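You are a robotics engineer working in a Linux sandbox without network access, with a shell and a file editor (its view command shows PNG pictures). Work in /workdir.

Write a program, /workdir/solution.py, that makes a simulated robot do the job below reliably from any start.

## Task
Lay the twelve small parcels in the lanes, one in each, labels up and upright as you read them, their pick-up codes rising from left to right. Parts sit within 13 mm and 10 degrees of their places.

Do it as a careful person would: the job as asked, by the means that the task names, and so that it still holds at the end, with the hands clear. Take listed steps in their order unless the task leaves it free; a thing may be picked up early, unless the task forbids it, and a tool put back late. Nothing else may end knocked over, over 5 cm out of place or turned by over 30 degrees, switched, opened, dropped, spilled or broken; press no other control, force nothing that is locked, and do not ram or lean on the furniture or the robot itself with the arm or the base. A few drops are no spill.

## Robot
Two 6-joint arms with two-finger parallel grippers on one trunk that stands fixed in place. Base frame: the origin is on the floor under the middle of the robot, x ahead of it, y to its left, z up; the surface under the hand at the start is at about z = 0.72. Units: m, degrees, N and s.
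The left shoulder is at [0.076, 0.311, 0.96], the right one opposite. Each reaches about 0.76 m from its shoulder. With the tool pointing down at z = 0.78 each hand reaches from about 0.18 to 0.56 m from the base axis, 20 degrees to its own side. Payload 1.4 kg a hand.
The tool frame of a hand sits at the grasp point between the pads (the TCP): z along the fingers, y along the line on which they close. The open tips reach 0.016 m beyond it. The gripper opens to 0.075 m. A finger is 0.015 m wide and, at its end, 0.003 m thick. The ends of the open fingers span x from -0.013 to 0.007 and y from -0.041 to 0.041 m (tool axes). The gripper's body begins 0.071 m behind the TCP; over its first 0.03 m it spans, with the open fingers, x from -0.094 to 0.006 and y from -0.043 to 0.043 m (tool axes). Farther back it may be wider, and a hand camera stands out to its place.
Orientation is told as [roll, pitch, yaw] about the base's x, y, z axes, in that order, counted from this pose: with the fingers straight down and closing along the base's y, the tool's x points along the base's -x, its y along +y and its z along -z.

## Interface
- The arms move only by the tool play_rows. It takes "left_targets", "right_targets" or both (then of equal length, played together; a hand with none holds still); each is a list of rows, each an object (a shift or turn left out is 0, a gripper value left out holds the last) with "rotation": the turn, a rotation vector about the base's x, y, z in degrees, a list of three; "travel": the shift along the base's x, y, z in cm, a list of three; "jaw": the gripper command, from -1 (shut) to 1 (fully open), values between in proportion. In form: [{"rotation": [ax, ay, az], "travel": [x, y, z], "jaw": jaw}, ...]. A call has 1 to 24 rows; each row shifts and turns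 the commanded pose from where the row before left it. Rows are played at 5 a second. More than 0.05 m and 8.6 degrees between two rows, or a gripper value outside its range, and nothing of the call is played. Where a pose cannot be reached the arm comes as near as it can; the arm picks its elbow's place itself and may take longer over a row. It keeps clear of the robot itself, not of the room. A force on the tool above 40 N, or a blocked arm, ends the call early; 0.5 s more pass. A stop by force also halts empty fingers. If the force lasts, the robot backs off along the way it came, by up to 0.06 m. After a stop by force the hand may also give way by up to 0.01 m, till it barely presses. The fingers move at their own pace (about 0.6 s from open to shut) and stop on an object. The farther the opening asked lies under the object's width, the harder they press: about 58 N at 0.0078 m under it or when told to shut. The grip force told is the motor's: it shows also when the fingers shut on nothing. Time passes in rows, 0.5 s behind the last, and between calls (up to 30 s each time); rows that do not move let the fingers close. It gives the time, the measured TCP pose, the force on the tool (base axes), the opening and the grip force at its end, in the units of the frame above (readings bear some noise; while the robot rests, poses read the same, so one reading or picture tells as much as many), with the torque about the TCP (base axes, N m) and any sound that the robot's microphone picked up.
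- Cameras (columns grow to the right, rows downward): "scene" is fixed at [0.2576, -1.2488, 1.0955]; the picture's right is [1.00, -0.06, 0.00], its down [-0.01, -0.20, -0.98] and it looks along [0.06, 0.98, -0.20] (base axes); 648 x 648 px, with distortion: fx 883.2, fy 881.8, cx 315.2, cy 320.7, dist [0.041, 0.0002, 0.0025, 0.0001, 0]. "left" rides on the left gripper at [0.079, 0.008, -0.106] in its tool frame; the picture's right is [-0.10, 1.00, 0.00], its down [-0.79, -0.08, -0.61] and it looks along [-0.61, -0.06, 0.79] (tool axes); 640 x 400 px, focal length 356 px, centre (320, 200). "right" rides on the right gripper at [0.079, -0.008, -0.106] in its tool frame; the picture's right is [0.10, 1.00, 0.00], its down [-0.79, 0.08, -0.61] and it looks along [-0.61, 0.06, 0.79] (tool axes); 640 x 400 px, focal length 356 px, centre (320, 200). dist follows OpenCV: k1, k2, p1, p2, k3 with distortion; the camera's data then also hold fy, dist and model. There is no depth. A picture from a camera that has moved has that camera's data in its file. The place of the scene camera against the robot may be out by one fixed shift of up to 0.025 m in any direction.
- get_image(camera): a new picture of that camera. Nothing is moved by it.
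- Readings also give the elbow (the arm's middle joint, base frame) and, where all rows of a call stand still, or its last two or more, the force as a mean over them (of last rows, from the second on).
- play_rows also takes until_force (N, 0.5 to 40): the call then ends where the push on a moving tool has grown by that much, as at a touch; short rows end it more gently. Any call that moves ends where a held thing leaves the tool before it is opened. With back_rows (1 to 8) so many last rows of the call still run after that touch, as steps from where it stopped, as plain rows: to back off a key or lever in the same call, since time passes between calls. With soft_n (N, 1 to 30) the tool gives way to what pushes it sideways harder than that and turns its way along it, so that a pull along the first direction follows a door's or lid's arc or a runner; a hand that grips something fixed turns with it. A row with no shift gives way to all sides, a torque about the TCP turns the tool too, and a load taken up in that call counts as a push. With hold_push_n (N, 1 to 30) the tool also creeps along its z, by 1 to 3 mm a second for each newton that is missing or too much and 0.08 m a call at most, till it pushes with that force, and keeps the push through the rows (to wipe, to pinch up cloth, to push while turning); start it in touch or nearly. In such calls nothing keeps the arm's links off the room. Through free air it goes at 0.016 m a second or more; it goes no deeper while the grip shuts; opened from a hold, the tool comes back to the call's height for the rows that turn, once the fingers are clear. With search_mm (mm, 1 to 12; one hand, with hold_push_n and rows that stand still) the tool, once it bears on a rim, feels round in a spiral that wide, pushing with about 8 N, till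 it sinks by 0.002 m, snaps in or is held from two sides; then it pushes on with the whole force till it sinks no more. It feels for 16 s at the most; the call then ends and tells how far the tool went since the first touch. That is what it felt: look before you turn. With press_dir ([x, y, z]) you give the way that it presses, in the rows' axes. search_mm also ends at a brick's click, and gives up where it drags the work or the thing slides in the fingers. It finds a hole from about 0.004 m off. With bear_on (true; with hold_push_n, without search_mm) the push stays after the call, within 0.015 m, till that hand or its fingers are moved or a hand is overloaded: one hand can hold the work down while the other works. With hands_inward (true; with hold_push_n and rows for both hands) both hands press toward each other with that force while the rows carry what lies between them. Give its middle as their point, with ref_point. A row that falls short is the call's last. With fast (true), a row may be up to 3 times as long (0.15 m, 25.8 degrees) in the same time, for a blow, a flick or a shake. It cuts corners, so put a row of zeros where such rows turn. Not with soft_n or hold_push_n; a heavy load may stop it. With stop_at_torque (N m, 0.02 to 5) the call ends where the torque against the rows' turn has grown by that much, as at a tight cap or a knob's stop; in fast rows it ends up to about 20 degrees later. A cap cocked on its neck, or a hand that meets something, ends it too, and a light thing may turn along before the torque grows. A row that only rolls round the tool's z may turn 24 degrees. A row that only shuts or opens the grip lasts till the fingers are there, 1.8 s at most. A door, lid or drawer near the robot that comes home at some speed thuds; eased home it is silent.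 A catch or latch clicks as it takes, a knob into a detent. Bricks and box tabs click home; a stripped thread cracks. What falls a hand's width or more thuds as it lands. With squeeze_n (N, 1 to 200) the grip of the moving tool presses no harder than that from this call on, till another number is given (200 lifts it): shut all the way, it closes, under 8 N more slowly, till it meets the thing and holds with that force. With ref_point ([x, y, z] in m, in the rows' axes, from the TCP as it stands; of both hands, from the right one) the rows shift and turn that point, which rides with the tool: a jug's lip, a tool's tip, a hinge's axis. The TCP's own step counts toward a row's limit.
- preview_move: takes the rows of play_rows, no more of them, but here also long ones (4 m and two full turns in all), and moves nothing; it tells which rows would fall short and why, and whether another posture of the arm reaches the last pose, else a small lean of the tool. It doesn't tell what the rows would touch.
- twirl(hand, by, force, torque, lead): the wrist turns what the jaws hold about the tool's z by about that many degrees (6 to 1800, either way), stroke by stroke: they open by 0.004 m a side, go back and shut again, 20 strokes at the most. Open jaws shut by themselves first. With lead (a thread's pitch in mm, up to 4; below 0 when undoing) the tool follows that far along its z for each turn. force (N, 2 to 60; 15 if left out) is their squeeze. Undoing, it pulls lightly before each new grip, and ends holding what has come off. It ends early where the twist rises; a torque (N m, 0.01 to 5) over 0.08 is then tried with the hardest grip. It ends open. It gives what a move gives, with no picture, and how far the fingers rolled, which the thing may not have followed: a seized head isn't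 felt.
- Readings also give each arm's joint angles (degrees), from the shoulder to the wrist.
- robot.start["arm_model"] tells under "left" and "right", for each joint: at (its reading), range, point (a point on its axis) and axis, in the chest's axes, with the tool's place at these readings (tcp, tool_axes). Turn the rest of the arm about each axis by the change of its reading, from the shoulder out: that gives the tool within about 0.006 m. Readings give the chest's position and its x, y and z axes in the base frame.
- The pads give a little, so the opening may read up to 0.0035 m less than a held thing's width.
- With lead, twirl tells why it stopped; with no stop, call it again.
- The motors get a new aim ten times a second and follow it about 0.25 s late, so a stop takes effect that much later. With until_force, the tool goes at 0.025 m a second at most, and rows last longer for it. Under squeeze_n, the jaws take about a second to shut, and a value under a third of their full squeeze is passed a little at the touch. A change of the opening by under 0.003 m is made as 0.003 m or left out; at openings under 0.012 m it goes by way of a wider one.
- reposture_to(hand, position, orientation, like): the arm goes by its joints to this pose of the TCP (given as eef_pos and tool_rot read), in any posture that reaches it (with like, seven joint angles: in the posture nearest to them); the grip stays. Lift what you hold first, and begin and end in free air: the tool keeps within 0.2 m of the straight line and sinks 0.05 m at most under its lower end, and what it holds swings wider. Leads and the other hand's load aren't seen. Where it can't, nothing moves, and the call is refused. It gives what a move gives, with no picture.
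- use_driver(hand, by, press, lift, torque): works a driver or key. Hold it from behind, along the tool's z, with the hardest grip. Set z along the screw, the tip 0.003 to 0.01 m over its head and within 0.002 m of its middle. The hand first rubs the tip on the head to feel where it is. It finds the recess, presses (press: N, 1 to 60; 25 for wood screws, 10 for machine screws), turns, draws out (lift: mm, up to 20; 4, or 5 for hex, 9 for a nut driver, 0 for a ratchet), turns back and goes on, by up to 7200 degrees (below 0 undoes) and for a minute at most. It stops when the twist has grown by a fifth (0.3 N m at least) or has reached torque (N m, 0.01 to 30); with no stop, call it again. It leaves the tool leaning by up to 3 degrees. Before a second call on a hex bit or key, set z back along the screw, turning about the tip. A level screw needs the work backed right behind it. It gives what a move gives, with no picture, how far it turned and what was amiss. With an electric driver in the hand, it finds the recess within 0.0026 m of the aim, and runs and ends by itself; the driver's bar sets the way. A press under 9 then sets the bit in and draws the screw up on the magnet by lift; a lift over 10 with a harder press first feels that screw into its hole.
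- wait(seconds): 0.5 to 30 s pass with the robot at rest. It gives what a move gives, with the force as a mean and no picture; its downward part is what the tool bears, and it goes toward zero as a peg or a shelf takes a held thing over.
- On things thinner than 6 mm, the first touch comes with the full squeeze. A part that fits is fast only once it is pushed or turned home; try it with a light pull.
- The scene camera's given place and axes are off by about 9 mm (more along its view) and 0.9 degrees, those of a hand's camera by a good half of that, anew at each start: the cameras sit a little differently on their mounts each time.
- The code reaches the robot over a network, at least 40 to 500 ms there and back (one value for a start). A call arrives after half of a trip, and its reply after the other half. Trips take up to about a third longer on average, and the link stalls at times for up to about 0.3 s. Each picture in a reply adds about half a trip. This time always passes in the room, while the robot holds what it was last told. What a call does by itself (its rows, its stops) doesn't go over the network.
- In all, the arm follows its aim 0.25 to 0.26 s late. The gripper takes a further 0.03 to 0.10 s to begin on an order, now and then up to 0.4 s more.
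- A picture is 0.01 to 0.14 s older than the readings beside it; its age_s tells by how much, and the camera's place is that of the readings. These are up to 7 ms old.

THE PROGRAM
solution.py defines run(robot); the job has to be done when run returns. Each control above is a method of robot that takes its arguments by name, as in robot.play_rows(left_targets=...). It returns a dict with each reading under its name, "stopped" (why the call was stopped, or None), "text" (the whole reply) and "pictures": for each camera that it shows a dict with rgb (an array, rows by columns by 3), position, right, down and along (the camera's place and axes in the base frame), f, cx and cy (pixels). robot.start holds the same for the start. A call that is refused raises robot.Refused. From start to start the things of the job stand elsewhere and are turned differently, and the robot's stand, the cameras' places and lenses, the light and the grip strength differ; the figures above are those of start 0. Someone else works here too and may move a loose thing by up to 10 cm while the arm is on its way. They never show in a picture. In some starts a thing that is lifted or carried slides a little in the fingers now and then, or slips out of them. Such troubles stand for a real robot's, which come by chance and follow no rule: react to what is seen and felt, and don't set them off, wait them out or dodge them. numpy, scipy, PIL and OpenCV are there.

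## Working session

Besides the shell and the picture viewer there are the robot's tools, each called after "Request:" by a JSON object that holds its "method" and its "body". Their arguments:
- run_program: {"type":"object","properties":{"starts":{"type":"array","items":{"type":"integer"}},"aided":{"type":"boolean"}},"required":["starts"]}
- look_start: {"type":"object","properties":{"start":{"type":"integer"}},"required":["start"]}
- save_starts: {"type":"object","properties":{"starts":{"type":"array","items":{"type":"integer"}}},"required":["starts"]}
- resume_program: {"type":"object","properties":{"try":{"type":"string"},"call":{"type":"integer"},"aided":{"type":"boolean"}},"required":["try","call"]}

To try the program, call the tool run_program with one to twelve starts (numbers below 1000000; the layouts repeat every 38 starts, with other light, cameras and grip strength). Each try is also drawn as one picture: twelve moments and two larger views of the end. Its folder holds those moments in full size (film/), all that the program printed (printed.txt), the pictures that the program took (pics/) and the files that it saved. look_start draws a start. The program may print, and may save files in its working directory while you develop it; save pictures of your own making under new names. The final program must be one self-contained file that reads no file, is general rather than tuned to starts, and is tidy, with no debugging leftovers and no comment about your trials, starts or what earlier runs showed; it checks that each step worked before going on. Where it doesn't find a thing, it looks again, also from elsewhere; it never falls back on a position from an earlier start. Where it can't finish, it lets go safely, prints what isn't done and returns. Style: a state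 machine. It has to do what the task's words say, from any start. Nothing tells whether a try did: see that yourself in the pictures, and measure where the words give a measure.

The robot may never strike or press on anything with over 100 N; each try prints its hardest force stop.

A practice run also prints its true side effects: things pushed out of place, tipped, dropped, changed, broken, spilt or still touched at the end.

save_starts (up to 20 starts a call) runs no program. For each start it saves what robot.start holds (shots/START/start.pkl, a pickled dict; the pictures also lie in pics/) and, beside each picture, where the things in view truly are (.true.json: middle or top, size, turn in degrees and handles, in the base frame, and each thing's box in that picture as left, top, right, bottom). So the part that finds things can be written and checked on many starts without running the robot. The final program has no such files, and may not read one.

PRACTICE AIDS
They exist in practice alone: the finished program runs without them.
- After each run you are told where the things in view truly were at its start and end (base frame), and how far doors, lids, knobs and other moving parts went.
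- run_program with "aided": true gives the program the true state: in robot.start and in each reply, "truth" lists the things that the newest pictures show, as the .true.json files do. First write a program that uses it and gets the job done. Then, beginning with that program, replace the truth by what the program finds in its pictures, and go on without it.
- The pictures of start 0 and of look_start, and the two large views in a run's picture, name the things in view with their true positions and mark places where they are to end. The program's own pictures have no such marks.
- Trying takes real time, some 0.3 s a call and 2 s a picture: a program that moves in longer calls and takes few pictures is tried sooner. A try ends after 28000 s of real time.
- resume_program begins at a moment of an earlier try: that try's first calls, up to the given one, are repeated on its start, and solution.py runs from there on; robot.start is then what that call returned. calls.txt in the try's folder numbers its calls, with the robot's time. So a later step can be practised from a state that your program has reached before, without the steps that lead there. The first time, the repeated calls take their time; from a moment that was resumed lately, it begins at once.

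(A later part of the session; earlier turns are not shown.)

```bash
cd /workdir && cat src/40_space.py src/45_arms.py src/50_planner.py
```

```text
# ----------------------------------------------------------------------------
# Free space: where a hand can be, and the ways between such poses
# ----------------------------------------------------------------------------

WIDEST = 0.075         # the gripper's opening
CARRY_HEIGHT = 0.115   # of the grasp point, with a parcel clear above all others

# Up a finger: z, its thickness there and how far it reaches along x.
FINGER_LEVELS = [(-0.016, 0.0030, 0.007), (-0.003, 0.0050, 0.018), (0.010, 0.0073, 0.030),
                 (0.022, 0.0120, 0.045), (0.034, 0.0175, 0.065), (0.048, 0.0240, 0.095)]
# Balls (x, y, z, radius) round the gripper's body, its camera and the wrist.
BODY_BALLS = np.array([[x, y, z, 0.012] for x in (-0.002, 0.090) for y in (-0.04, 0.04)
                       for z in (0.075, 0.100)] + [[-0.086, 0, 0.110, 0.024], [*WRIST_IN_HAND, 0.05]])
WRIST_MOTOR = (0.076, -0.012, 0.036)  # ahead of the wrist, above it, radius; it does not roll


def block(xs, ys, zs):
    low, high = np.array([xs, ys, zs]).T
    return shift(*(low + high) / 2), high - low


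def outside(box, points):
    """The distance of points from a box (pose, size), below zero inside it."""
    beyond = abs(apply(inverse(box[0]), points)) - box[1] / 2
    return np.linalg.norm(np.maximum(beyond, 0), axis=-1) + np.minimum(beyond.max(axis=-1), 0)


def hand_balls(gap):
    fingers = [[x, side * (gap / 2 + thickness), z, 0.0] for z, thickness, reach in FINGER_LEVELS
               for x in np.linspace(-0.007, reach, 3) for side in (1, -1)]
    return np.r_[fingers, BODY_BALLS]


class Space:
    """The furniture and some parcels, as the arms' obstacles."""

    def __init__(self, calibration, parcels):
        self.calibration = calibration
        stand, stand_size = block((-0.3, 0.155), (-0.45, 0.45), (0.0, 0.855))
        side_wall, side_wall_size = block((-1.0, 1.0), (0.68, 1.0), (0.0, 2.0))
        self.boxes = [(parcel.pose, parcel.size) for parcel in parcels] + [
            (calibration.base @ stand, stand_size), (calibration.base @ side_wall, side_wall_size),
            block((WALL, 1.0), (-2.0, 2.0), (-1.0, 2.0)),
            block((TABLE_FRONT, WALL), (-TABLE_END, TABLE_END), (-0.1, 0.0)),
            block((-0.086, RACK_BACK), (-RACK_END, RACK_END), (0.0, 0.014)),
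            block((0.065, RACK_BACK), (-RACK_END, RACK_END), (0.0, 0.027))]

    def room(self, hand, poses, gap, load=()):
        """For each pose, the degrees left to a joint's limit and the metres left to an obstacle."""
        joints = self.calibration.joints(hand, poses)
        turning, clearance = joint_room(joints), np.full(len(poses), -1.0)
        near, roll = poses[turning > 0], np.radians(joints[turning > 0, 5])
        balls = np.r_[hand_balls(gap), np.reshape(load, (-1, 4))]
        ahead, above, radius = WRIST_MOTOR
        motor = WRIST_IN_HAND + np.c_[ahead * np.cos(roll), -ahead * np.sin(roll), above + 0 * roll]
        middles = np.concatenate([apply(near, balls[:, :3]), apply(near, motor[:, None])], axis=1)
        least = np.ones(len(near))
        for box in self.boxes:
            close = outside(box, near[:, :3, 3]) < (0.13 if box[1].max() < 0.2 else 1.0)
            gaps = outside(box, middles[close]) - np.r_[balls[:, 3], radius]
            least[close] = np.minimum(least[close], gaps.min(axis=1))
        clearance[turning > 0] = least
        return turning, clearance

    def arcs(self, hand, start, end):
        """Ways from pose to pose: straight, as the joints would go, and both with a rise."""
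        first, last = self.calibration.joints(hand, np.array([start, end]))
        shares = np.linspace(0, 1, 21)[:, None]
        swung = np.array([self.calibration.hand_pose(hand, q) for q in first + shares * (last - first)])
        straight = swung.copy()
        straight[:, :3, 3] = start[:3, 3] + shares * (end - start)[:3, 3]
        for rise, way in itertools.product((0.0, 0.04, 0.09), (straight, swung)):
            yield np.array([shift(z=rise * math.sin(math.pi * share) ** 0.5) @ pose
                            for share, pose in zip(shares[:-1, 0], way)] + [end])

    def way(self, hand, start, end, gap, load=()):
        """The first of the arcs that keeps well clear, or else the clearest."""
        ways = []
        for way in self.arcs(hand, start, end):
            clearance = self.room(hand, way, gap, load)[1]
            if clearance.min() >= min(0.015, clearance[0] - 0.002, clearance[-1] - 0.002) > 0:
                return way
            ways.append((clearance[1:-1].min(), way))
        return max(ways, key=lambda entry: entry[0])[1]

    def viewpoint(self, hand, target, yaw=0.0, pitch=0.0, roll=0.0, distance=0.21):
        """A pose near the one asked for from which the hand's camera sees a point, or None."""
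        poses, costs = [], []
        for swing, lean, ray, farther in itertools.product(
                (0, -25, 25, -50, 50), range(-42, 19, 6), (21, 28, 35), (0.0, 0.04, 0.08)):
            attitude = turn("z", yaw + swing) @ turn("y", pitch + lean) @ turn("x", roll)
            poses.append(shift(*target) @ attitude @ turn("y", -ray) @ shift(z=distance + farther)
                         @ turn("y", ray) @ shift(*-CAMERA_MOUNT[hand][:3, 3]))
            costs.append(abs(swing) + abs(lean) + 2 * (ray - 21) + 200 * farther)
        poses = np.array(poses)
        turning, clearance = self.room(hand, poses, WIDEST)
        costs = np.array(costs) + 0.5 * np.maximum(45 - self.calibration.joints(hand, poses)[:, 2], 0)
        fits = (turning > 4) & (clearance > 0.015) & (poses[:, 2, 3] > CARRY_HEIGHT - 0.015)
        return poses[fits][np.argmin(costs[fits])] if fits.any() else None
# ----------------------------------------------------------------------------
# Moving the arms and looking
# ----------------------------------------------------------------------------

SQUEEZE, TOUCH = 25.0, 20.0   # newtons
BRISK, SLOW = 0.035, 0.010    # metres a row
ROW_TURN, ROWS_A_CALL = 7.5, 24
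EASING = (0.45, 0.15)         # of a last row, left for two shorter ones


class Stopped(Exception):
    """A move ended early."""


class Arms:
    """Both arms, steered by true poses in the table frame."""

    def __init__(self, robot):
        self.robot, self.reading, self.calibration = robot, robot.start, Calibration()

    def told(self, hand):
        roll, pitch, yaw = self.reading[hand + "_tool_rot"]
        return (shift(*self.reading[hand + "_eef_pos"])
                @ turn("z", yaw) @ turn("y", pitch) @ turn("x", roll))

    def joints(self, hand):
        return joints_for(inverse(SHOULDER[hand]) @ self.told(hand))

    def pose(self, hand):
        return self.calibration.hand_pose(hand, self.joints(hand))

    def gap(self, hand):
        return self.reading[hand + "_finger_gap"]

    def rows(self, hand, legs, stride):
        """Rows of even length along each leg, a list of poses, from where the hand is."""
        rows, last, joints = [], self.told(hand), [self.joints(hand)]
        for leg in legs:
            joints = np.r_[joints[-1:], self.calibration.joints(hand, np.array(leg))]
            aims = [last] + [SHOULDER[hand] @ forward(q) for q in joints[1:]]
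            steps = np.array([between(*pair) for pair in itertools.pairwise(aims)])
            lengths = 1e-6 + np.max([np.linalg.norm(steps[:, :3], axis=1) / stride,
                                     np.linalg.norm(steps[:, 3:], axis=1) / ROW_TURN,
                                     abs(np.diff(joints, axis=0)).max(axis=1) / ROW_TURN], axis=0)
            marks = np.r_[0, lengths.cumsum()]
            count = math.ceil(marks[-1])
            ticks = np.r_[1:count, count - np.array(EASING if leg is legs[-1] else ()), count]
            for mark in ticks / count * marks[-1]:
                index = np.searchsorted(marks, mark) - 1
                aim = moved(aims[index], steps[index] * (mark - marks[index]) / lengths[index])
                step, last = between(last, aim), aim
                rows.append({"travel": (100 * step[:3]).tolist(), "rotation": step[3:].tolist()})
        return rows

    def play(self, rows, **options):
        """Plays {hand: rows}, the shorter list held at its end."""
        count = max(map(len, rows.values()))
        rows = {hand: own + [{}] * (count - len(own)) for hand, own in rows.items()}
        size = math.ceil(count / math.ceil(count / ROWS_A_CALL))
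        for first in range(0, count, size):
            targets = {hand + "_targets": own[first:first + size] for hand, own in rows.items()}
            self.reading = self.robot.play_rows(**targets, **options)
            if self.reading["stopped"]:
                raise Stopped(self.reading["stopped"])

    def move(self, hand, *legs, stride=BRISK, gap=None, **options):
        rows = self.rows(hand, legs, stride)
        if gap is not None:
            rows[0]["jaw"] = jaw_for(gap)
        self.play({hand: rows}, **options)

    def settle(self, hand, pose, within, **options):
        """Makes up for the arm's friction till it rests this near a pose, along the hand's axes."""
        for _ in range(4):
            off = between(np.eye(4), inverse(pose) @ self.pose(hand))
            note(self, '  settle', off * MM, self.joints(hand)[2], self.reading[hand + '_contact_force'])
            if (abs(off[:3]) < within).all() and np.linalg.norm(off[3:]) < 1.2:
                return
            self.move(hand, [pose], stride=SLOW, **options)

    def feel_way(self, hand, pose, within):
        """Goes gently to a pose, or until it touches; returns how far from it the hand stays."""
        with contextlib.suppress(Stopped):
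            self.move(hand, line(self.pose(hand), pose), stride=SLOW, until_force=TOUCH)
            self.settle(hand, pose, within, until_force=TOUCH)
        return apart(self.pose(hand), pose)[0]

    def set_gap(self, hand, gap):
        self.play({hand: [{"jaw": jaw_for(gap)}]}, squeeze_n=SQUEEZE)

    def look(self, hand):
        """A picture from the hand's camera, taken once the arm has stopped swaying."""
        for _ in range(3):
            picture = self.robot.get_image(camera=hand)["pictures"][hand]
            sway = picture["position"] - apply(self.told(hand), CAMERA_MOUNT[hand][:3, 3])
            note(self, '  sway', sway * 1e3, self.joints(hand)[2])
            if np.linalg.norm(sway) < 0.0012:
                break
            self.reading = self.robot.wait(seconds=0.5)
        view = View(hand, picture, self.gap(hand))
        view.place(self.calibration)
        view.hide_gripper(self.calibration.mount(hand), 6)
        return view


def jaw_for(gap):
    return float(np.clip(2 * gap / WIDEST - 1, -1, 1))


def line(start, end):
    return [moved(start, share * between(start, end)) for share in np.linspace(0, 1, 7)[1:]]


def raised(pose, height=CARRY_HEIGHT):
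    return shift(z=max(0.0, height - pose[2, 3])) @ pose
# ----------------------------------------------------------------------------
# Planning: which grip, and by way of which resting places
#
# A seat is the pose on the floor under a lying parcel's middle. A wrist cannot
# make a half turn and neither arm reaches all lanes, so some parcels are set
# down on the way and taken anew.
# ----------------------------------------------------------------------------

LEAST_PLAY = 0.0035    # between a parcel and each open finger
GRIP_OFFSET = 0.025
STAND_OFF = 0.08       # from where a hand looks at a parcel held out to it


@dataclass(frozen=True)
class Grip:
    hand: str
    facing: int     # the hand's turn on the parcel
    offset: float   # from the parcel's middle along the hand's x
    pitch: int

    def over_seat(self, parcel):
        height = max(0.027, parcel.size[2] - 0.010)
        return turn("z", self.facing) @ shift(self.offset, 0, height) @ turn("y", self.pitch)


GRIPS = [Grip(hand, facing, offset, pitch) for facing in (0, 180) for hand in SIDE
         for offset in (0.0, -GRIP_OFFSET, GRIP_OFFSET) for pitch in (12, 0, -10, -18, -26, -34)]
TABLE_SEATS = np.array([shift(x, y) @ turn("z", angle) for x in np.arange(-0.245, -0.14, 0.02)
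                        for y in np.arange(-0.48, 0.49, 0.024) for angle in range(0, 180, 15)])
OUTLINE = np.array([[x, y, 0.5] for x in np.linspace(-0.5, 0.5, 7) for y in (-0.5, 0, 0.5)])


def lane_seat(lane):
    return shift(0, lane_y(lane), LANE_FLOOR)


def grip_costs(space, parcel, seats):
    """What each grip (columns) costs at each seat (rows); infinite where it cannot be had."""
    costs, gap = np.full((len(seats), len(GRIPS)), np.inf), parcel.size[1] + 2 * LEAST_PLAY
    for column, grip in enumerate(GRIPS):
        poses = seats @ grip.over_seat(parcel)
        turning, clearance = space.room(grip.hand, poses, gap)
        poses[:, 2, 3] = CARRY_HEIGHT
        turning = np.minimum(turning, joint_room(space.calibration.joints(grip.hand, poses)))
        cost = (0.5 + abs(grip.pitch + 5) / 300 + abs(grip.offset) * 5
                + 0.04 * np.maximum(12 - turning, 0) + 60 * np.maximum(0.008 - clearance, 0))
        costs[:, column] = np.where((turning > 2.5) & (clearance > -0.002), cost, np.inf)
    return costs


def seat_clearance(parcel, seats, others):
    """How far the parcel would lie from the nearest other one at each seat."""
    outline = apply(seats, OUTLINE * [*parcel.size[:2], 0.03])
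    return np.min([np.ones(len(seats))] + [outside((other.pose, other.size), outline).min(axis=1)
                                           for other in others], axis=0)


def resting_seats(space, parcel, others):
    """The free seats on the table and in the lanes, both ways round, and the grips' costs there."""
    outline = apply(TABLE_SEATS, OUTLINE * parcel.size)
    on_table = ((outline[..., 0] > TABLE_FRONT + 0.006) & (outline[..., 0] < RACK_FRONT - 0.008)
                & (abs(outline[..., 1]) < TABLE_END - 0.01)).all(axis=1)
    seats = np.r_[TABLE_SEATS[on_table], [lane_seat(lane) for lane in range(LANES)]]
    clearance = seat_clearance(parcel, seats, others)
    seats, clearance = seats[clearance > 0.010], clearance[clearance > 0.010]
    costs = grip_costs(space, parcel, seats)
    costs += (10 * np.maximum(0.03 - clearance, 0) + 0.3 * (seats[:, 2, 3] > 0))[:, None]
    return np.r_[seats, seats @ turn("z", 180)], np.r_[costs, np.roll(costs, len(GRIPS) // 2, axis=1)]


def routes(calibration, parcel, others, lane, rests):
    """For each grip: the cost of bringing a parcel so held to its lane, and where to lay it next.

    With `rests` it may be set down on the way; if its lane is taken, it has to be.
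    """
    goal, space = lane_seat(lane), Space(calibration, others)
    taken = seat_clearance(parcel, goal[None], others)[0] < 0.004
    beside = [other for other in others if seat_clearance(parcel, goal[None], [other])[0] >= 0.004]
    final = grip_costs(Space(calibration, beside), parcel, goal[None])[0]
    costs, nexts = final + (np.inf if taken else 0), np.tile(goal, (len(GRIPS), 1, 1))
    if rests:
        seats, at_rest = resting_seats(space, parcel, others)
        detour = 0.2 * sum(np.linalg.norm((seats - end)[:, :2, 3], axis=1) for end in (parcel.pose, goal))
        onward = final
        for _ in range(3):
            by_seat = at_rest + (np.minimum((at_rest + onward).min(axis=1), 20) + detour)[:, None]
            onward = np.minimum(final, by_seat.min(axis=0, initial=np.inf))
        better = by_seat.min(axis=0, initial=np.inf) < costs
        if better.any():
            costs[better], nexts[better] = by_seat.min(axis=0)[better], seats[by_seat.argmin(axis=0)[better]]
    return costs, nexts


def meeting(space, parcel, giving, taking):
    """The poses of two hands that hold a parcel between them from opposite faces, or None."""
    middles = np.array([shift(x, y, z) for z in np.arange(0.15, 0.27, 0.02)
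                        for x in np.arange(-0.26, -0.02, 0.02) for y in np.arange(-0.18, 0.09, 0.03)])
    poses, ease = [], np.full(len(middles), 8.0)
    for grip in (giving, taking):
        poses.append(middles @ turn("x", -90 * SIDE[grip.hand]) @ shift(z=-parcel.size[2] / 2)
                     @ turn("z", grip.facing) @ grip.over_seat(parcel))
        for back in (0.0, STAND_OFF):
            turning, clearance = space.room(grip.hand, poses[-1] @ shift(z=back), WIDEST)
            ease = np.minimum(ease, np.where(clearance > 0.03, turning, -1))
    best = np.argmax(np.where(ease > 3, ease - 50 * middles[:, 2, 3] - 10 * middles[:, 0, 3], -99))
    return (poses[0][best], poses[1][best]) if ease[best] > 3 else None


def next_move(calibration, parcels, waiting, lane_of):
    """The cheapest useful move: parcel, grip and seat (None for one to be turned over), or None."""
    def others(parcel):
        return [other for other in parcels if other is not parcel]

    picks = {parcel: grip_costs(Space(calibration, others(parcel)), parcel, parcel.seat[None])[0]
             for parcel in waiting}
    turnovers = [(cost, parcel, grip, None) for parcel in waiting if not parcel.face_up
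                 for cost, grip in zip(picks[parcel], GRIPS) if grip.offset > 0 and cost < np.inf]
    if turnovers:
        return min(turnovers, key=lambda move: move[0])[1:]
    upright = [parcel for parcel in waiting if parcel.face_up and picks[parcel].min() < np.inf]
    free = [parcel for parcel in upright
            if seat_clearance(parcel, lane_seat(lane_of(parcel))[None], others(parcel))[0] >= 0.004]
    in_the_way = [parcel for parcel in upright if parcel not in free and parcel.pose[0, 3] > -0.12]
    for group, rests in ((free, False), (free, True), (in_the_way, True)):
        moves = []
        for parcel in group:
            costs, seats = routes(calibration, parcel, others(parcel), lane_of(parcel), rests)
            best = np.argmin(picks[parcel] + costs)
            moves.append((picks[parcel][best] + costs[best], parcel, GRIPS[best], seats[best]))
            if rests and moves[-1][0] < 2.7:
                break
        if moves and min(move[0] for move in moves) < np.inf:
            return min(moves, key=lambda move: move[0])[1:]
    return None
```

```bash
cd /workdir && cat src/60_job.py dev/debug.py dev/build.py dev/lib.py dev/show.py dev/brief.sh dev/t_plan.py dev/t_find.py; ls runs
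```

```text
# ----------------------------------------------------------------------------
# The job, as a state machine
# ----------------------------------------------------------------------------

# Survey stations of the left hand, mirrored for the right one: the point looked at (x, y),
# the hand's yaw, pitch and roll, and the camera's distance.
STATIONS = [(-0.14, 0.45, -40, 12, 0, 0.28), (-0.09, 0.38, -20, 0, 0, 0.28),
            (0.06, 0.38, 0, 12, 0, 0.28), (-0.10, 0.38, 55, 0, 0, 0.30),
            (-0.18, 0.32, 40, 12, 0, 0.28), (-0.25, 0.32, 0, 12, 0, 0.31),
            (-0.15, 0.32, -20, 18, 0, 0.31), (-0.02, 0.30, 0, -25, 0, 0.28),
            (-0.10, 0.22, 0, 5, -22, 0.32), (-0.21, 0.23, 40, 18, 0, 0.31),
            (-0.23, 0.19, 0, 12, 0, 0.31), (0.04, 0.13, 0, 0, 0, 0.28),
            (0.00, 0.08, -40, 18, 0, 0.31), (-0.10, 0.08, -65, -5, 0, 0.29)]
PEERING_GAP = 0.013    # fingers this close hide little of a picture
PAD_GIVE = 0.001
HOVER = 0.068          # of the grasp point over a seat, with the fingertips above any parcel
FOR_GRASP = (0.0035, 0.0013, 0.0035)   # how near the hand has to be, along its axes
FOR_RELEASE = (0.0020, 0.0015, 0.0025)


class State(enum.Enum):
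    ORIENT = enum.auto()
    SURVEY = enum.auto()
    CHOOSE = enum.auto()
    INSPECT = enum.auto()
    PICK_UP = enum.auto()
    HAND_OVER = enum.auto()
    ROUTE = enum.auto()
    SET_DOWN = enum.auto()
    CHECK = enum.auto()
    RECOVER = enum.auto()
    FINISH = enum.auto()


MOST_VISITS = {State.ORIENT: 3, State.SURVEY: 12, State.CHOOSE: 80, State.RECOVER: 16}


class Job:
    def __init__(self, robot):
        self.arms = Arms(robot)
        self.start_views = [View(hand, robot.start["pictures"][hand], self.arms.gap(hand))
                            for hand in SIDE]
        self.calibrated = False
        self.parcels = []
        self.blocked = []         # what was felt in the way since the last survey
        self.surveyed = False     # nothing has been touched since the last survey
        self.parcel = self.grip = self.seat = None   # the move in hand
        self.hold = None          # the held parcel's pose in the hand
        self.visits = collections.Counter()

    def run(self):
        state = State.ORIENT
        while state is not State.FINISH and self.visits[state] < MOST_VISITS.get(state, math.inf):
            self.visits[state] += 1
            note(self, state.name)
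            try:
                state = getattr(self, state.name.lower())()
            except (Stopped, self.arms.robot.Refused) as reason:
                print(f"{state.name} ended early: {reason}")
                note(self, 'STOP', reason)
                state = State.RECOVER
        self.finish()

    # -- helpers --

    @property
    def others(self):
        return [parcel for parcel in self.parcels if parcel is not self.parcel] + self.blocked

    def space(self, parcels=None):
        lying = self.parcels if self.hold is None else self.others
        return Space(self.arms.calibration, lying if parcels is None else parcels)

    def rest_pose(self, hand):
        return self.arms.calibration.base @ shift(0.29, 0.44 * SIDE[hand], 0.95)

    def way(self, hand, pose):
        """The legs by which a hand goes up, if it is low, and across to a pose."""
        here, load = self.arms.pose(hand), ()
        if self.hold is not None and hand == self.grip.hand:
            load = np.c_[apply(self.hold, CORNERS * self.parcel.size), np.zeros(len(CORNERS))]
        across = self.space().way(hand, raised(here), pose, self.arms.gap(hand), load)
        low = here[2, 3] < CARRY_HEIGHT - 0.02
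        return [line(here, raised(here)), across] if low else [across[1:]]

    def go(self, hand, pose, gap=None):
        self.arms.move(hand, *self.way(hand, pose), gap=gap)

    def go_both(self, poses, gap):
        rows = {hand: self.arms.rows(hand, self.way(hand, pose), BRISK)
                for hand, pose in poses.items()}
        for own in rows.values():
            own[0]["jaw"] = jaw_for(gap)
        self.arms.play(rows)

    def park(self, hand):
        if apart(self.arms.pose(hand), self.rest_pose(hand))[0] > 0.03:
            self.go(hand, self.rest_pose(hand))

    def lane_of(self, parcel):
        """Its rank among the codes read so far; a middle lane while its own is unread."""
        if parcel.code is None:
            return LANES // 2
        return sum(other.code is not None and other.code < parcel.code for other in self.parcels)

    def in_place(self, parcel):
        if parcel.code is None or not parcel.face_up:
            return False
        off = abs(between(lane_seat(self.lane_of(parcel)), parcel.seat))
        return (off < [0.008, 0.006, 0.006, 5.0, 5.0, 5.0]).all()

    def look_at(self, hand, parcel, yaw):
        """Takes a picture of a lying parcel; returns it, or None if the hand cannot."""
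        target = (parcel.pose @ parcel.label if parcel.face_up else parcel.pose)[:3, 3]
        pose = self.space().viewpoint(hand, target, yaw, distance=0.21 if parcel.face_up else 0.28)
        if pose is None:
            return None
        self.go(hand, pose, WIDEST)
        return self.arms.look(hand)

    def follow(self, view):
        """Brings the chosen parcel's pose up to date; tells whether the view shows it."""
        parcel = self.parcel
        if not parcel.face_up:
            pose, _, share = fit_box({view: brown(view)}, parcel.pose, parcel.size, 0.0001)
            note(self, 'box', share, between(np.eye(4), inverse(parcel.pose) @ pose) * MM)
            if share > 0.55:
                parcel.pose = pose
            return share > 0.55
        label = follow_label(view, parcel.code, parcel.pose @ parcel.label, RESTING)
        note(self, 'label', label is not None and between(np.eye(4), inverse(parcel.pose @ parcel.label) @ label) * MM)
        if label is not None:
            parcel.pose = levelled(label) @ inverse(parcel.label)
        return label is not None

    def sight(self):
        """Looks for the chosen parcel from where the hand is and, failing that, from elsewhere."""
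        hand = self.grip.hand
        if self.follow(self.arms.look(hand)):
            return True
        view = self.look_at(hand, self.parcel, heading(self.arms.pose(hand)))
        return view is not None and self.follow(view)

    def hover(self):
        """Brings the open hand over the chosen parcel; returns the grasp and the pose above it."""
        hand, parcel, grip = self.grip.hand, self.parcel, self.grip.over_seat(self.parcel)
        grasp, above = parcel.seat @ grip, parcel.seat @ shift(z=HOVER - grip[2, 3]) @ grip
        if apart(self.arms.pose(hand), above)[0] > 0.02:
            gap = parcel.size[1] + 2 * LEAST_PLAY
            spare = self.space(self.others).room(hand, grasp[None], gap)[1][0] - 0.002
            self.arms.move(hand, *self.way(hand, raised(above, CARRY_HEIGHT - 0.01)), [above],
                           gap=gap + 2 * np.clip(spare, 0, 0.005))
        return grasp, above

    def holds(self, hand):
        shut = self.arms.reading[hand + "_gripper_force"] > SQUEEZE / 4
        return shut and -0.012 < self.arms.gap(hand) - self.parcel.size[1] < 0.006

    def review_hold(self):
        """Looks at the label between the fingers, as the parcel may have slid."""
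        hand, parcel = self.grip.hand, self.parcel
        view = self.arms.look(hand)
        view.hide_gripper(self.arms.calibration.mount(hand), 0, fingers=())
        here = view.pose @ inverse(self.arms.calibration.mount(hand))
        expected = here @ self.hold @ parcel.label
        label = held_label(view, parcel.code, expected)
        note(self, 'held', label is not None and between(np.eye(4), inverse(expected) @ label) * MM, self.arms.gap(hand))
        if label is not None and (apart(expected, label) > np.array([0.004, 4.0])).any():
            self.hold = squared(inverse(here) @ label @ inverse(parcel.label))

    def release_pose(self, lying):
        """The hand's pose that lays the held parcel down level, or as nearly as the arm can."""
        tilted = [lying @ turn("y", tilt) for tilt in sorted(range(-30, 31, 3), key=abs)]
        bottoms = apply(np.array(tilted), CORNERS * self.parcel.size)[..., 2].min(axis=1)
        poses = np.array([shift(z=self.seat[2, 3] + 0.001 - bottom) @ pose @ inverse(self.hold)
                          for pose, bottom in zip(tilted, bottoms)])
        turning, clearance = self.space([]).room(self.grip.hand, poses, self.parcel.size[1])
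        return poses[np.argmax((turning > 1) & (clearance > -0.002))]

    # -- states --

    def orient(self):
        """Finds the rack roughly."""
        for x, pitch in ((0.27, 0), (0.33, 0), (0.27, 15), (0.36, -12)):
            self.arms.play({hand: self.arms.rows(hand, [line(
                self.arms.pose(hand), shift(x, 0.28 * side, 0.28) @ turn("y", pitch))], BRISK)
                for hand, side in SIDE.items()})
            views = [self.arms.look(hand) for hand in SIDE]
            rack = locate_rack(views)
            if rack is not None:
                self.start_views += views
                self.arms.calibration = Calibration(*rack)
                return State.SURVEY
        return State.FINISH

    def survey(self):
        """Sweeps both cameras over the table and finds all parcels."""
        self.parcel, self.blocked, views = None, [], []
        aside = 0.02 * ((self.visits[State.SURVEY] % 3) - 1)
        self.go_both({hand: self.rest_pose(hand) for hand in SIDE}, PEERING_GAP)
        for stations in zip(STATIONS, reversed(STATIONS)):
            poses = {hand: self.space().viewpoint(hand, (x + aside / 2, side * y + aside, 0.035),
                                                  side * yaw, pitch, side * roll, distance)
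                     for (hand, side), (x, y, yaw, pitch, roll, distance) in zip(SIDE.items(), stations)}
            poses = {hand: pose for hand, pose in poses.items() if pose is not None}
            if poses:
                self.go_both(poses, PEERING_GAP)
                views += [self.arms.look(hand) for hand in poses]
        if not self.calibrated:
            self.calibrated = self.arms.calibration.fit(views + self.start_views)
            note(self, 'calibration', self.calibrated, self.arms.calibration.values)
            if not self.calibrated:
                self.arms.calibration = Calibration()
                return State.ORIENT
            for view in views:
                view.hide_gripper(self.arms.calibration.mount(view.hand), 6)
        self.go_both({hand: self.rest_pose(hand) for hand in SIDE}, PEERING_GAP)
        known, self.parcels = {parcel.code: parcel for parcel in self.parcels}, find_parcels(views)
        doubtful = [parcel for parcel in self.parcels if parcel.sightings == 1]
        for parcel in doubtful:
            hand = "left" if parcel.pose[1, 3] > self.arms.calibration.base[1, 3] else "right"
            views += filter(None, [self.look_at(hand, parcel, yaw) for yaw in (-25, 25)])
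            self.park(hand)
        if doubtful:
            self.parcels = find_parcels(views)
        for parcel in self.parcels:
            if parcel.code is not None and parcel.code in known:
                label = parcel.pose @ parcel.label
                parcel.size, parcel.carton = known[parcel.code].size, known[parcel.code].carton
                parcel.pose = label @ inverse(parcel.label)
        note(self, 'parcels', self.parcels)
        self.surveyed = True
        return State.CHOOSE if len(self.parcels) == LANES else State.SURVEY

    def choose(self):
        """Picks the next move; unread parcels are turned over first, as the order depends on them."""
        waiting = [parcel for parcel in self.parcels if not self.in_place(parcel)]
        move = next_move(self.arms.calibration, self.parcels, waiting, self.lane_of)
        if move is None:
            return State.FINISH if self.surveyed else State.SURVEY
        self.parcel, self.grip, self.seat = move
        note(self, 'move', self.parcel.code, self.parcel.pose[:3, 3], round(heading(self.parcel.pose)), self.grip, self.seat is not None and (self.seat[:3, 3].round(3), round(heading(self.seat))))
        return State.INSPECT

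    def inspect(self):
        """Looks at the parcel from right above it, as it may have been moved."""
        before = self.parcel.pose
        self.park(other_hand(self.grip.hand))
        self.hover()
        if not self.sight():
            return State.SURVEY
        change = abs(between(np.eye(4), inverse(before) @ self.parcel.pose))
        return State.PICK_UP if (change < [0.01, 0.005, 0.005, 8, 8, 4]).all() else State.CHOOSE

    def pick_up(self):
        arms, hand, parcel = self.arms, self.grip.hand, self.parcel
        self.surveyed = False
        grasp, above = self.hover()
        arms.settle(hand, above, FOR_GRASP)
        if arms.feel_way(hand, grasp, FOR_GRASP) > 0.008:
            return State.RECOVER
        arms.set_gap(hand, 0.0)
        note(self, 'shut', between(np.eye(4), inverse(grasp) @ arms.pose(hand)) * MM, arms.gap(hand), arms.reading[hand + '_gripper_force'])
        if not self.holds(hand):
            return State.RECOVER
        parcel.size[1] = arms.gap(hand) + PAD_GIVE
        self.hold = squared(inverse(arms.pose(hand)) @ parcel.pose)
        arms.move(hand, line(grasp, raised(grasp)), stride=2 * SLOW)
        if not self.holds(hand):
            return State.RECOVER
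        return State.SET_DOWN if parcel.face_up else State.HAND_OVER

    def hand_over(self):
        """Turns a parcel label up: the other hand takes it by the opposite face."""
        arms, parcel, giver = self.arms, self.parcel, self.grip.hand
        taker = other_hand(giver)
        taking = Grip(taker, 0, -GRIP_OFFSET, -18)
        poses = meeting(self.space(), parcel, self.grip, taking)
        if poses is None:
            return State.RECOVER
        self.go(giver, poses[0])
        self.go(taker, poses[1] @ shift(z=STAND_OFF), WIDEST)
        if not self.holds(giver):
            return State.RECOVER
        parcel.pose = arms.pose(giver) @ self.hold
        face = parcel.pose @ shift(z=parcel.size[2] / 2)
        labels = spot_labels(arms.look(taker), face, (0.18, 0.12))
        note(self, 'read', [(l, c, between(parcel.pose @ parcel.label, p) * MM) for l, c, p in labels])
        if labels:
            _, parcel.code, label = max(labels, key=lambda found: found[0])
            parcel.pose = label @ inverse(parcel.label)
            self.hold = squared(inverse(arms.pose(giver)) @ parcel.pose)
        facing = 0 if parcel.pose[:3, 0] @ poses[1][:3, 0] > 0 else 180
        taking = Grip(taker, facing, taking.offset, taking.pitch)
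        grasp = parcel.pose @ shift(z=-parcel.size[2] / 2) @ taking.over_seat(parcel)
        note(self, 'grasp', between(poses[1], grasp) * MM)
        near = grasp @ shift(z=0.045)
        arms.move(taker, line(arms.pose(taker), near), stride=SLOW)
        arms.settle(taker, near, FOR_GRASP)
        if arms.feel_way(taker, grasp, FOR_GRASP) > 0.008:
            return State.RECOVER
        arms.set_gap(taker, 0.0)
        note(self, 'taken', between(grasp, arms.pose(taker)) * MM, arms.gap(taker), arms.gap(giver))
        if not self.holds(taker):
            return State.RECOVER
        self.grip, self.hold = taking, squared(inverse(arms.pose(taker)) @ parcel.pose)
        self.withdraw(giver)
        self.park(giver)
        return State.ROUTE

    def withdraw(self, hand):
        """Opens a hand that is stretched out sideways and draws it back."""
        self.arms.set_gap(hand, WIDEST)
        here = self.arms.pose(hand)
        self.arms.move(hand, line(here, here @ shift(z=STAND_OFF)), stride=2 * SLOW)

    def route(self):
        """Finds a seat for the parcel in hand."""
        costs, seats = routes(self.arms.calibration, self.parcel, self.others,
                              self.lane_of(self.parcel), rests=True)
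        index = GRIPS.index(self.grip)
        self.seat = seats[index]
        note(self, 'onward', costs[index], self.seat[:3, 3], heading(self.seat))
        return State.SET_DOWN if costs[index] < np.inf else State.FINISH

    def set_down(self):
        arms, hand, parcel = self.arms, self.grip.hand, self.parcel
        face_up = self.hold[2, 2] > 0
        lying = self.seat @ shift(z=parcel.size[2] / 2) @ turn("x", 0 if face_up else 180)
        self.go(hand, raised(self.release_pose(lying)))
        if not self.holds(hand):
            return State.RECOVER
        if face_up and parcel.code is not None:
            self.review_hold()
        release = self.release_pose(lying)
        above = shift(z=0.018) @ release
        arms.move(hand, line(arms.pose(hand), raised(release)), line(raised(release), above),
                  stride=1.5 * SLOW)
        arms.settle(hand, above, FOR_RELEASE)
        short = arms.feel_way(hand, release, FOR_GRASP)
        note(self, 'down', between(release, arms.pose(hand)) * MM, arms.reading[hand + '_contact_force'])
        if short > 0.010 or not self.holds(hand):
            self.blocked.append(Parcel(lying, parcel.size, parcel.carton))
            return State.RECOVER
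        arms.set_gap(hand, parcel.size[1] + 2 * LEAST_PLAY)
        parcel.pose, self.hold = lying, None
        here = arms.pose(hand)
        arms.move(hand, line(here, raised(here, CARRY_HEIGHT - 0.01)), stride=1.5 * SLOW)
        return State.SURVEY if self.blocked or parcel.code is None else State.CHECK

    def check(self):
        """Sees where the parcel has come to lie."""
        return State.CHOOSE if self.sight() else State.SURVEY

    def recover(self):
        """Frees the empty hands; a parcel that is still held is laid down elsewhere."""
        if self.hold is not None and not self.holds(self.grip.hand):
            self.hold = None
        empty = [hand for hand in SIDE if self.hold is None or hand != self.grip.hand]
        for hand in empty:
            if self.arms.pose(hand)[2, 2] < 0.5:
                self.withdraw(hand)
            elif self.parcel is not None and self.arms.reading[hand + "_gripper_force"] > 2:
                self.arms.set_gap(hand, max(self.arms.gap(hand), self.parcel.size[1]) + 0.007)
        for hand in empty:
            self.park(hand)
        if self.hold is not None:
            return State.ROUTE
        return State.SURVEY if self.start_views[2:] else State.ORIENT

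    def finish(self):
        self.hold = None
        for hand in SIDE:
            self.park(hand)
        print("Not in place:", [parcel.code for parcel in self.parcels if not self.in_place(parcel)])


def other_hand(hand):
    return "left" if hand == "right" else "right"


def squared(hold):
    """A parcel's pose in the hand once the fingers have centred it and turned it square."""
    across = np.array([0.0, np.sign(hold[1, 1]), 0.0])
    along = hold[:3, 0] * [1, 0, 1] / math.hypot(hold[0, 0], hold[2, 0])
    pose = shift(hold[0, 3], 0, hold[2, 3])
    pose[:3, :3] = np.c_[along, across, np.cross(along, across)]
    return pose


def run(robot):
    Job(robot).run()


# DEBUG
import pickle, time
MM = np.array([1e3, 1e3, 1e3, 1, 1, 1])
np.set_printoptions(precision=1, suppress=True, linewidth=250)
_T0 = time.time(); _LOG = open('notes.txt', 'w'); _PICS = []; _CALLS = [0]
def note(job, *a):
    arms = getattr(job, 'arms', job)
    if a[0] == 'parcels':
        a = ('parcels', len(a[1]), ''.join('\n        %s%s n=%d %s yaw %.1f tilt %.0f %s' % (''.join(map(str, p.code or '?')), 'c' * int(p.carton), p.sightings, p.pose[:3, 3] * 1e3, heading(p.pose), math.degrees(math.acos(min(1, max(-1, p.pose[2, 2])))), p.size * 1e3) for p in sorted(a[1], key=lambda p: p.code or (9,))))
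    with np.printoptions(precision=3 if a[0] in ('calibration', 'move', 'onward') else 1):
        print('%4d %4.0f %6.1f' % (_CALLS[0], time.time() - _T0, arms.reading.get('t', 0)), *[round(float(x), 4) if isinstance(x, (float, np.floating)) else x for x in a], file=_LOG, flush=True)
    if a[0] in ('INSPECT', 'SURVEY', 'PICK_UP', 'CHECK', 'CHOOSE', 'SET_DOWN', 'HAND_OVER', 'RECOVER'):
        with open('states.pkl', 'ab') as f:
            pickle.dump(dict(call=_CALLS[0], state=a[0], values=arms.calibration.values, guess=arms.calibration.guess, parcels=[(p.pose, p.size, p.carton, p.code) for p in job.parcels],
                             chosen=job.parcels.index(job.parcel) if job.parcel in job.parcels else None, grip=job.grip and tuple(vars(job.grip).values()), seat=job.seat, hold=job.hold), f)
class _Spy:
    def __init__(s, r): s._r = r; s.start = s.last = r.start; s.Refused = r.Refused
    def __getattr__(s, n):
        def call(**k):
            _CALLS[0] += 1
            r = getattr(s._r, n)(**k)
            if n == 'get_image':
                p = dict(r['pictures'][k['camera']]); p['rgb'] = cv2.imencode('.jpg', p['rgb'], [cv2.IMWRITE_JPEG_QUALITY, 97, cv2.IMWRITE_JPEG_SAMPLING_FACTOR, cv2.IMWRITE_JPEG_SAMPLING_FACTOR_444])[1]
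                with open('views.pkl', 'ab') as f: pickle.dump((_CALLS[0], k['camera'], p, s.last[k['camera'] + '_finger_gap']), f)
            else:
                s.last = r
                odd = [l for l in r['text'].split('\n') if any(w in l for w in ('reach', 'sound', 'short', 'thud', 'left the', 'stopp', 'slid', 'slip'))]
                if odd or r['stopped']: print('   !', _CALLS[0], r['stopped'], odd, file=_LOG, flush=True)
            return r
        return call
def run(robot):
    Job(_Spy(robot)).run()
import glob,sys,re
src='\n\n'.join(open(f).read().strip('\n')+'\n' for f in sorted(glob.glob('/workdir/src/[0-9]*.py')))
if 'final' in sys.argv:
    src=re.sub(r'(?m)^ *note\(.*\n','',src)
else: src+=open('/workdir/dev/debug.py').read()
open('/workdir/solution.py','w').write(src);compile(src,'s','exec');print(len(src.split('\n')),'lines')
import glob,pickle,sys,time
for _f in sorted(glob.glob('/workdir/src/[1-9]*.py')): exec(compile(open(_f).read(),_f,'exec'))
np.set_printoptions(precision=2,suppress=True,linewidth=220)
def load_views(run):
    L=pickle.load(open(f'/workdir/runs/{run}/log.pkl','rb'))
    V=[View(e['h'],e['pic'],e['read'][e['h']+'_finger_gap']) for e in L]
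    for v,e in zip(V,L): v.tag=e['tag']
    return V
def sheet(ims,cols,name='a',scale=1):
    ims=[np.clip(np.nan_to_num(i),0,255).astype(np.uint8) for i in ims]
    ims=[cv2.cvtColor(i,cv2.COLOR_GRAY2BGR) if i.ndim==2 else i[...,::-1] for i in ims]
    ims+=[np.zeros_like(ims[0])]*(-len(ims)%cols)
    m=np.vstack([np.hstack(ims[i:i+cols]) for i in range(0,len(ims),cols)])
    cv2.imwrite(f'/workdir/tmp/{name}.png',cv2.resize(m,None,fx=scale,fy=scale,interpolation=cv2.INTER_AREA if scale<1 else cv2.INTER_CUBIC))
def load_cal(run):
    V=[v for v in load_views(run) if v.tag!='first']+start_views(run)
    vals,guess,sl=pickle.load(open(f'/workdir/runs/{run}/cal.pkl','rb'))
    C=Calibration(*guess[:2]);C.adopt(vals)
    for v,s in zip(V,sl):
        v.slack=s;v.place(C);v.hide_gripper(C.mount(v.hand),10)
    return C,V

def start_views(run):
    S=pickle.load(open(f'/workdir/shots/{run.split("start")[1]}/start.pkl','rb'))
    return [View(h,S['pictures'][h],S[h+'_finger_gap']) for h in SIDE]
import json
RACKS={24:(.47,0),7:(.57,.05),9:(.62,0),26:(.57,.15),28:(.47,-.05),35:(.47,.05)}
def truth(k):
    d=json.load(open(f'/workdir/shots/{k}/pics/000_scene.true.json'));X,Y=RACKS[k%38];out=[]
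    for t in d['things']:
        c=t['centre'];out.append(dict(x=c[0]-X,y=c[1]-Y,top=t['foot_top_z'][1]-.72,yaw=wrap(t['yaw']+90),size=t['size'],down=t['tilt']>90))
    return out
def grid(w,h,step):
    a,b=np.meshgrid((np.arange(w)-(w-1)/2)*step,(np.arange(h)-(h-1)/2)*step)
    return np.dstack([-b,-a,0*a])
def run_views(run):
    out={}
    with open(f'/workdir/runs/{run}/views.pkl','rb') as f:
        while True:
            try: n,h,p,g=pickle.load(f)
            except EOFError: break
            out[n]=(h,p,g)
    return out
def run_states(run):
    out=[]
    with open(f'/workdir/runs/{run}/states.pkl','rb') as f:
        while True:
            try: out.append(pickle.load(f))
            except EOFError: return out
def run_state(run,n,full=False):
    S=[s for s in run_states(run) if s['call']<=n][-1];C=Calibration(*S['guess'][:2]);C.adopt(S['values'])
    return (C,[Parcel(*p) for p in S['parcels']])+((S,) if full else ())
def note(*a): pass
MM=np.array([1e3,1e3,1e3,1,1,1])
def get_view(VV,n,C,margin=6):
    h,p,g=VV[n];p=dict(p);p['rgb']=cv2.imdecode(p['rgb'],1);v=View(h,p,g);v.place(C);v.hide_gripper(C.mount(h),margin);return v
def overlay(v,P):
    im=v.rgb.copy();im[np.isnan(v.grey)]//=2
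    for p in P:
        c=v.pixels(apply(p.pose,CORNERS*p.size)).astype(int)
        for i,j in itertools.combinations(range(8),2):
            if bin(i^j).count('1')==1 and (c[[i,j]]!=-9).all(): cv2.line(im,tuple(c[i].tolist()),tuple(c[j].tolist()),(0,255,0),1)
        if p.face_up:
            c=v.pixels(apply(p.pose@p.label,np.array([[1,1,0],[1,-1,0],[-1,-1,0],[-1,1,0]])*[.0145,.021,0])).astype(np.int32)
            cv2.polylines(im,[c],True,(255,0,255),1)
    return im
exec(open('/workdir/dev/lib.py').read())
run=sys.argv[1];VV=run_views(run);ims=[]
for n in map(int,sys.argv[2:]):
    n=min(k for k in VV if k>=n);C,P=run_state(run,n-1);v=get_view(VV,n,C,6);im=overlay(v,P);cv2.putText(im,'%d gap %.1f'%(n,v.gap*1e3),(5,390),0,.7,(255,255,0),2);ims.append(im)
    h=v.pose@inverse(C.mount(v.hand));print(n,v.hand,h[:3,3]*1e3,v.joints)
sheet(ims,2)
#!/bin/bash
# compact log
grep -v -E '  sway|  settle| (PICK_UP|SET_DOWN|CHECK|CHOOSE|INSPECT|HAND_OVER|ROUTE)$' runs/$1/notes.txt | grep -v '^  0\.\|^ *-\?[0-9]\.[0-9]* ' | sed -E "s/Grip\(hand='(.)[a-z]*', facing=/G(\1 /; s/offset=//; s/pitch=//; s/array//; s/np.float64//; s/\(7, (.), (.), (.)\)/7\1\2\3/g; s/  +/ /g" | cut -c1-170
import sys; sys.path.insert(0,'/workdir/dev')
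from lib import *
for k in map(int,sys.argv[1:]):
    vals,guess,sl=pickle.load(open(f'/workdir/runs/007_start{k}/cal.pkl','rb'));C=Calibration(*guess[:2]);C.adopt(vals)
    P=[Parcel(*p) for p in pickle.load(open(f'runs/007_start{k}/parcels.pkl','rb'))];t=time.time()
    print('start',k,C.values[:2])
    for p,c in zip([p for p in P if p.code is None],[(7,2,0,8),(7,4,5,1)]):
        O=[o for o in P if o is not p];S=Space(C,O);c0=grip_costs(S,p,p.seat[None])[0];c0[[g.offset<=0 for g in GRIPS]]=np.inf;g=GRIPS[c0.argmin()]
        tk=Grip('left' if g.hand=='right' else 'right',0,-GRIP_OFFSET,-18);m=meeting(S,p,g,tk)
        print('  flip',g,c0.min().round(2),m and (apply(inverse(C.base),m[0][:3,3]),C.joints(g.hand,m[0]).round(),C.joints(tk.hand,m[1]).round()))
        p.code=c;p.pose=levelled(p.pose)
    order=sorted(P,key=lambda p:p.code);log=[]
    for step in range(40):
        todo=[p for p in order if apart(p.seat,lane_seat(order.index(p)))[0]>.005 or abs(heading(p.pose))>5]
        if not todo: break
        best=(np.inf,)
        for rests in (False,True):
          for p in todo:
            O=[o for o in P if o is not p];c0=grip_costs(Space(C,O),p,p.seat[None])[0]
            if not np.isfinite(c0).any(): continue
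            c,n=routes(C,p,O,order.index(p),rests);j=np.argmin(c0+c)
            if c0[j]+c[j]<best[0]: best=(c0[j]+c[j],p,GRIPS[j],n[j])
            if rests and best[0]<4.5: break
          if best[0]<np.inf: break
        if best[0]==np.inf: print('  STUCK',[p.code for p in todo]);break
        _,p,g,n=best;p.pose=n@shift(z=p.size[2]/2)
        log.append('%s %s%d/%+d/%d>%s %.1f'%(''.join(map(str,p.code)),g.hand[0],g.facing,g.offset*1e3,g.pitch,'L%d'%round(5.5-n[1,3]/.072) if n[2,3]>0 else '(%.2f %.2f %d)'%(*n[:2,3],heading(n)),best[0]))
    print('  ',len(log),'t %.0f'%(time.time()-t),' | '.join(log))
import sys; sys.path.insert(0,'/workdir/dev')
from lib import *
for k in map(int,sys.argv[1:]):
    C,V=load_cal(f'007_start{k}');t=time.time();P=find_parcels(V)
    pickle.dump([(p.pose,p.size,p.carton,p.code) for p in P],open(f'runs/007_start{k}/parcels.pkl','wb'))
    P.sort(key=lambda p:(p.code or (9,),p.size[2]))
    print('start',k,len(P),'t %.0f'%(time.time()-t),' '.join('%s%s/%.0f(%s)'%(''.join(map(str,p.code or'?')),'c'*int(p.carton),p.size[2]*1e3,p.sightings or np.round(p.size[:2]*1e3).tolist()) for p in P))
    if k in RACKS:
        T=truth(k);o=[]
        for p in P:
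            t=min(T,key=lambda t:np.hypot(t['x']-p.pose[0,3],t['y']-p.pose[1,3]))
            e=inverse(shift(t['x'],t['y'])@turn('z',t['yaw']))@p.pose
            o.append('(%.1f %.1f %.1f %.1f)'%(e[0,3]*1e3,e[1,3]*1e3,(p.pose[2,3]+p.size[2]/2-t['top'])*1e3,wrap(2*heading(e))/2))
        print('    ',' '.join(o))
002_start0
004_start7
005_start24
005_start7
005_start9
006_start6
007_start0
007_start15
007_start19
007_start20
007_start21
007_start22
007_start26
007_start28
007_start32
007_start33
007_start35
007_start4
008_start24
009_start24
010_start24
010_start26
010_start28
010_start35
010_start7
010_start9
```

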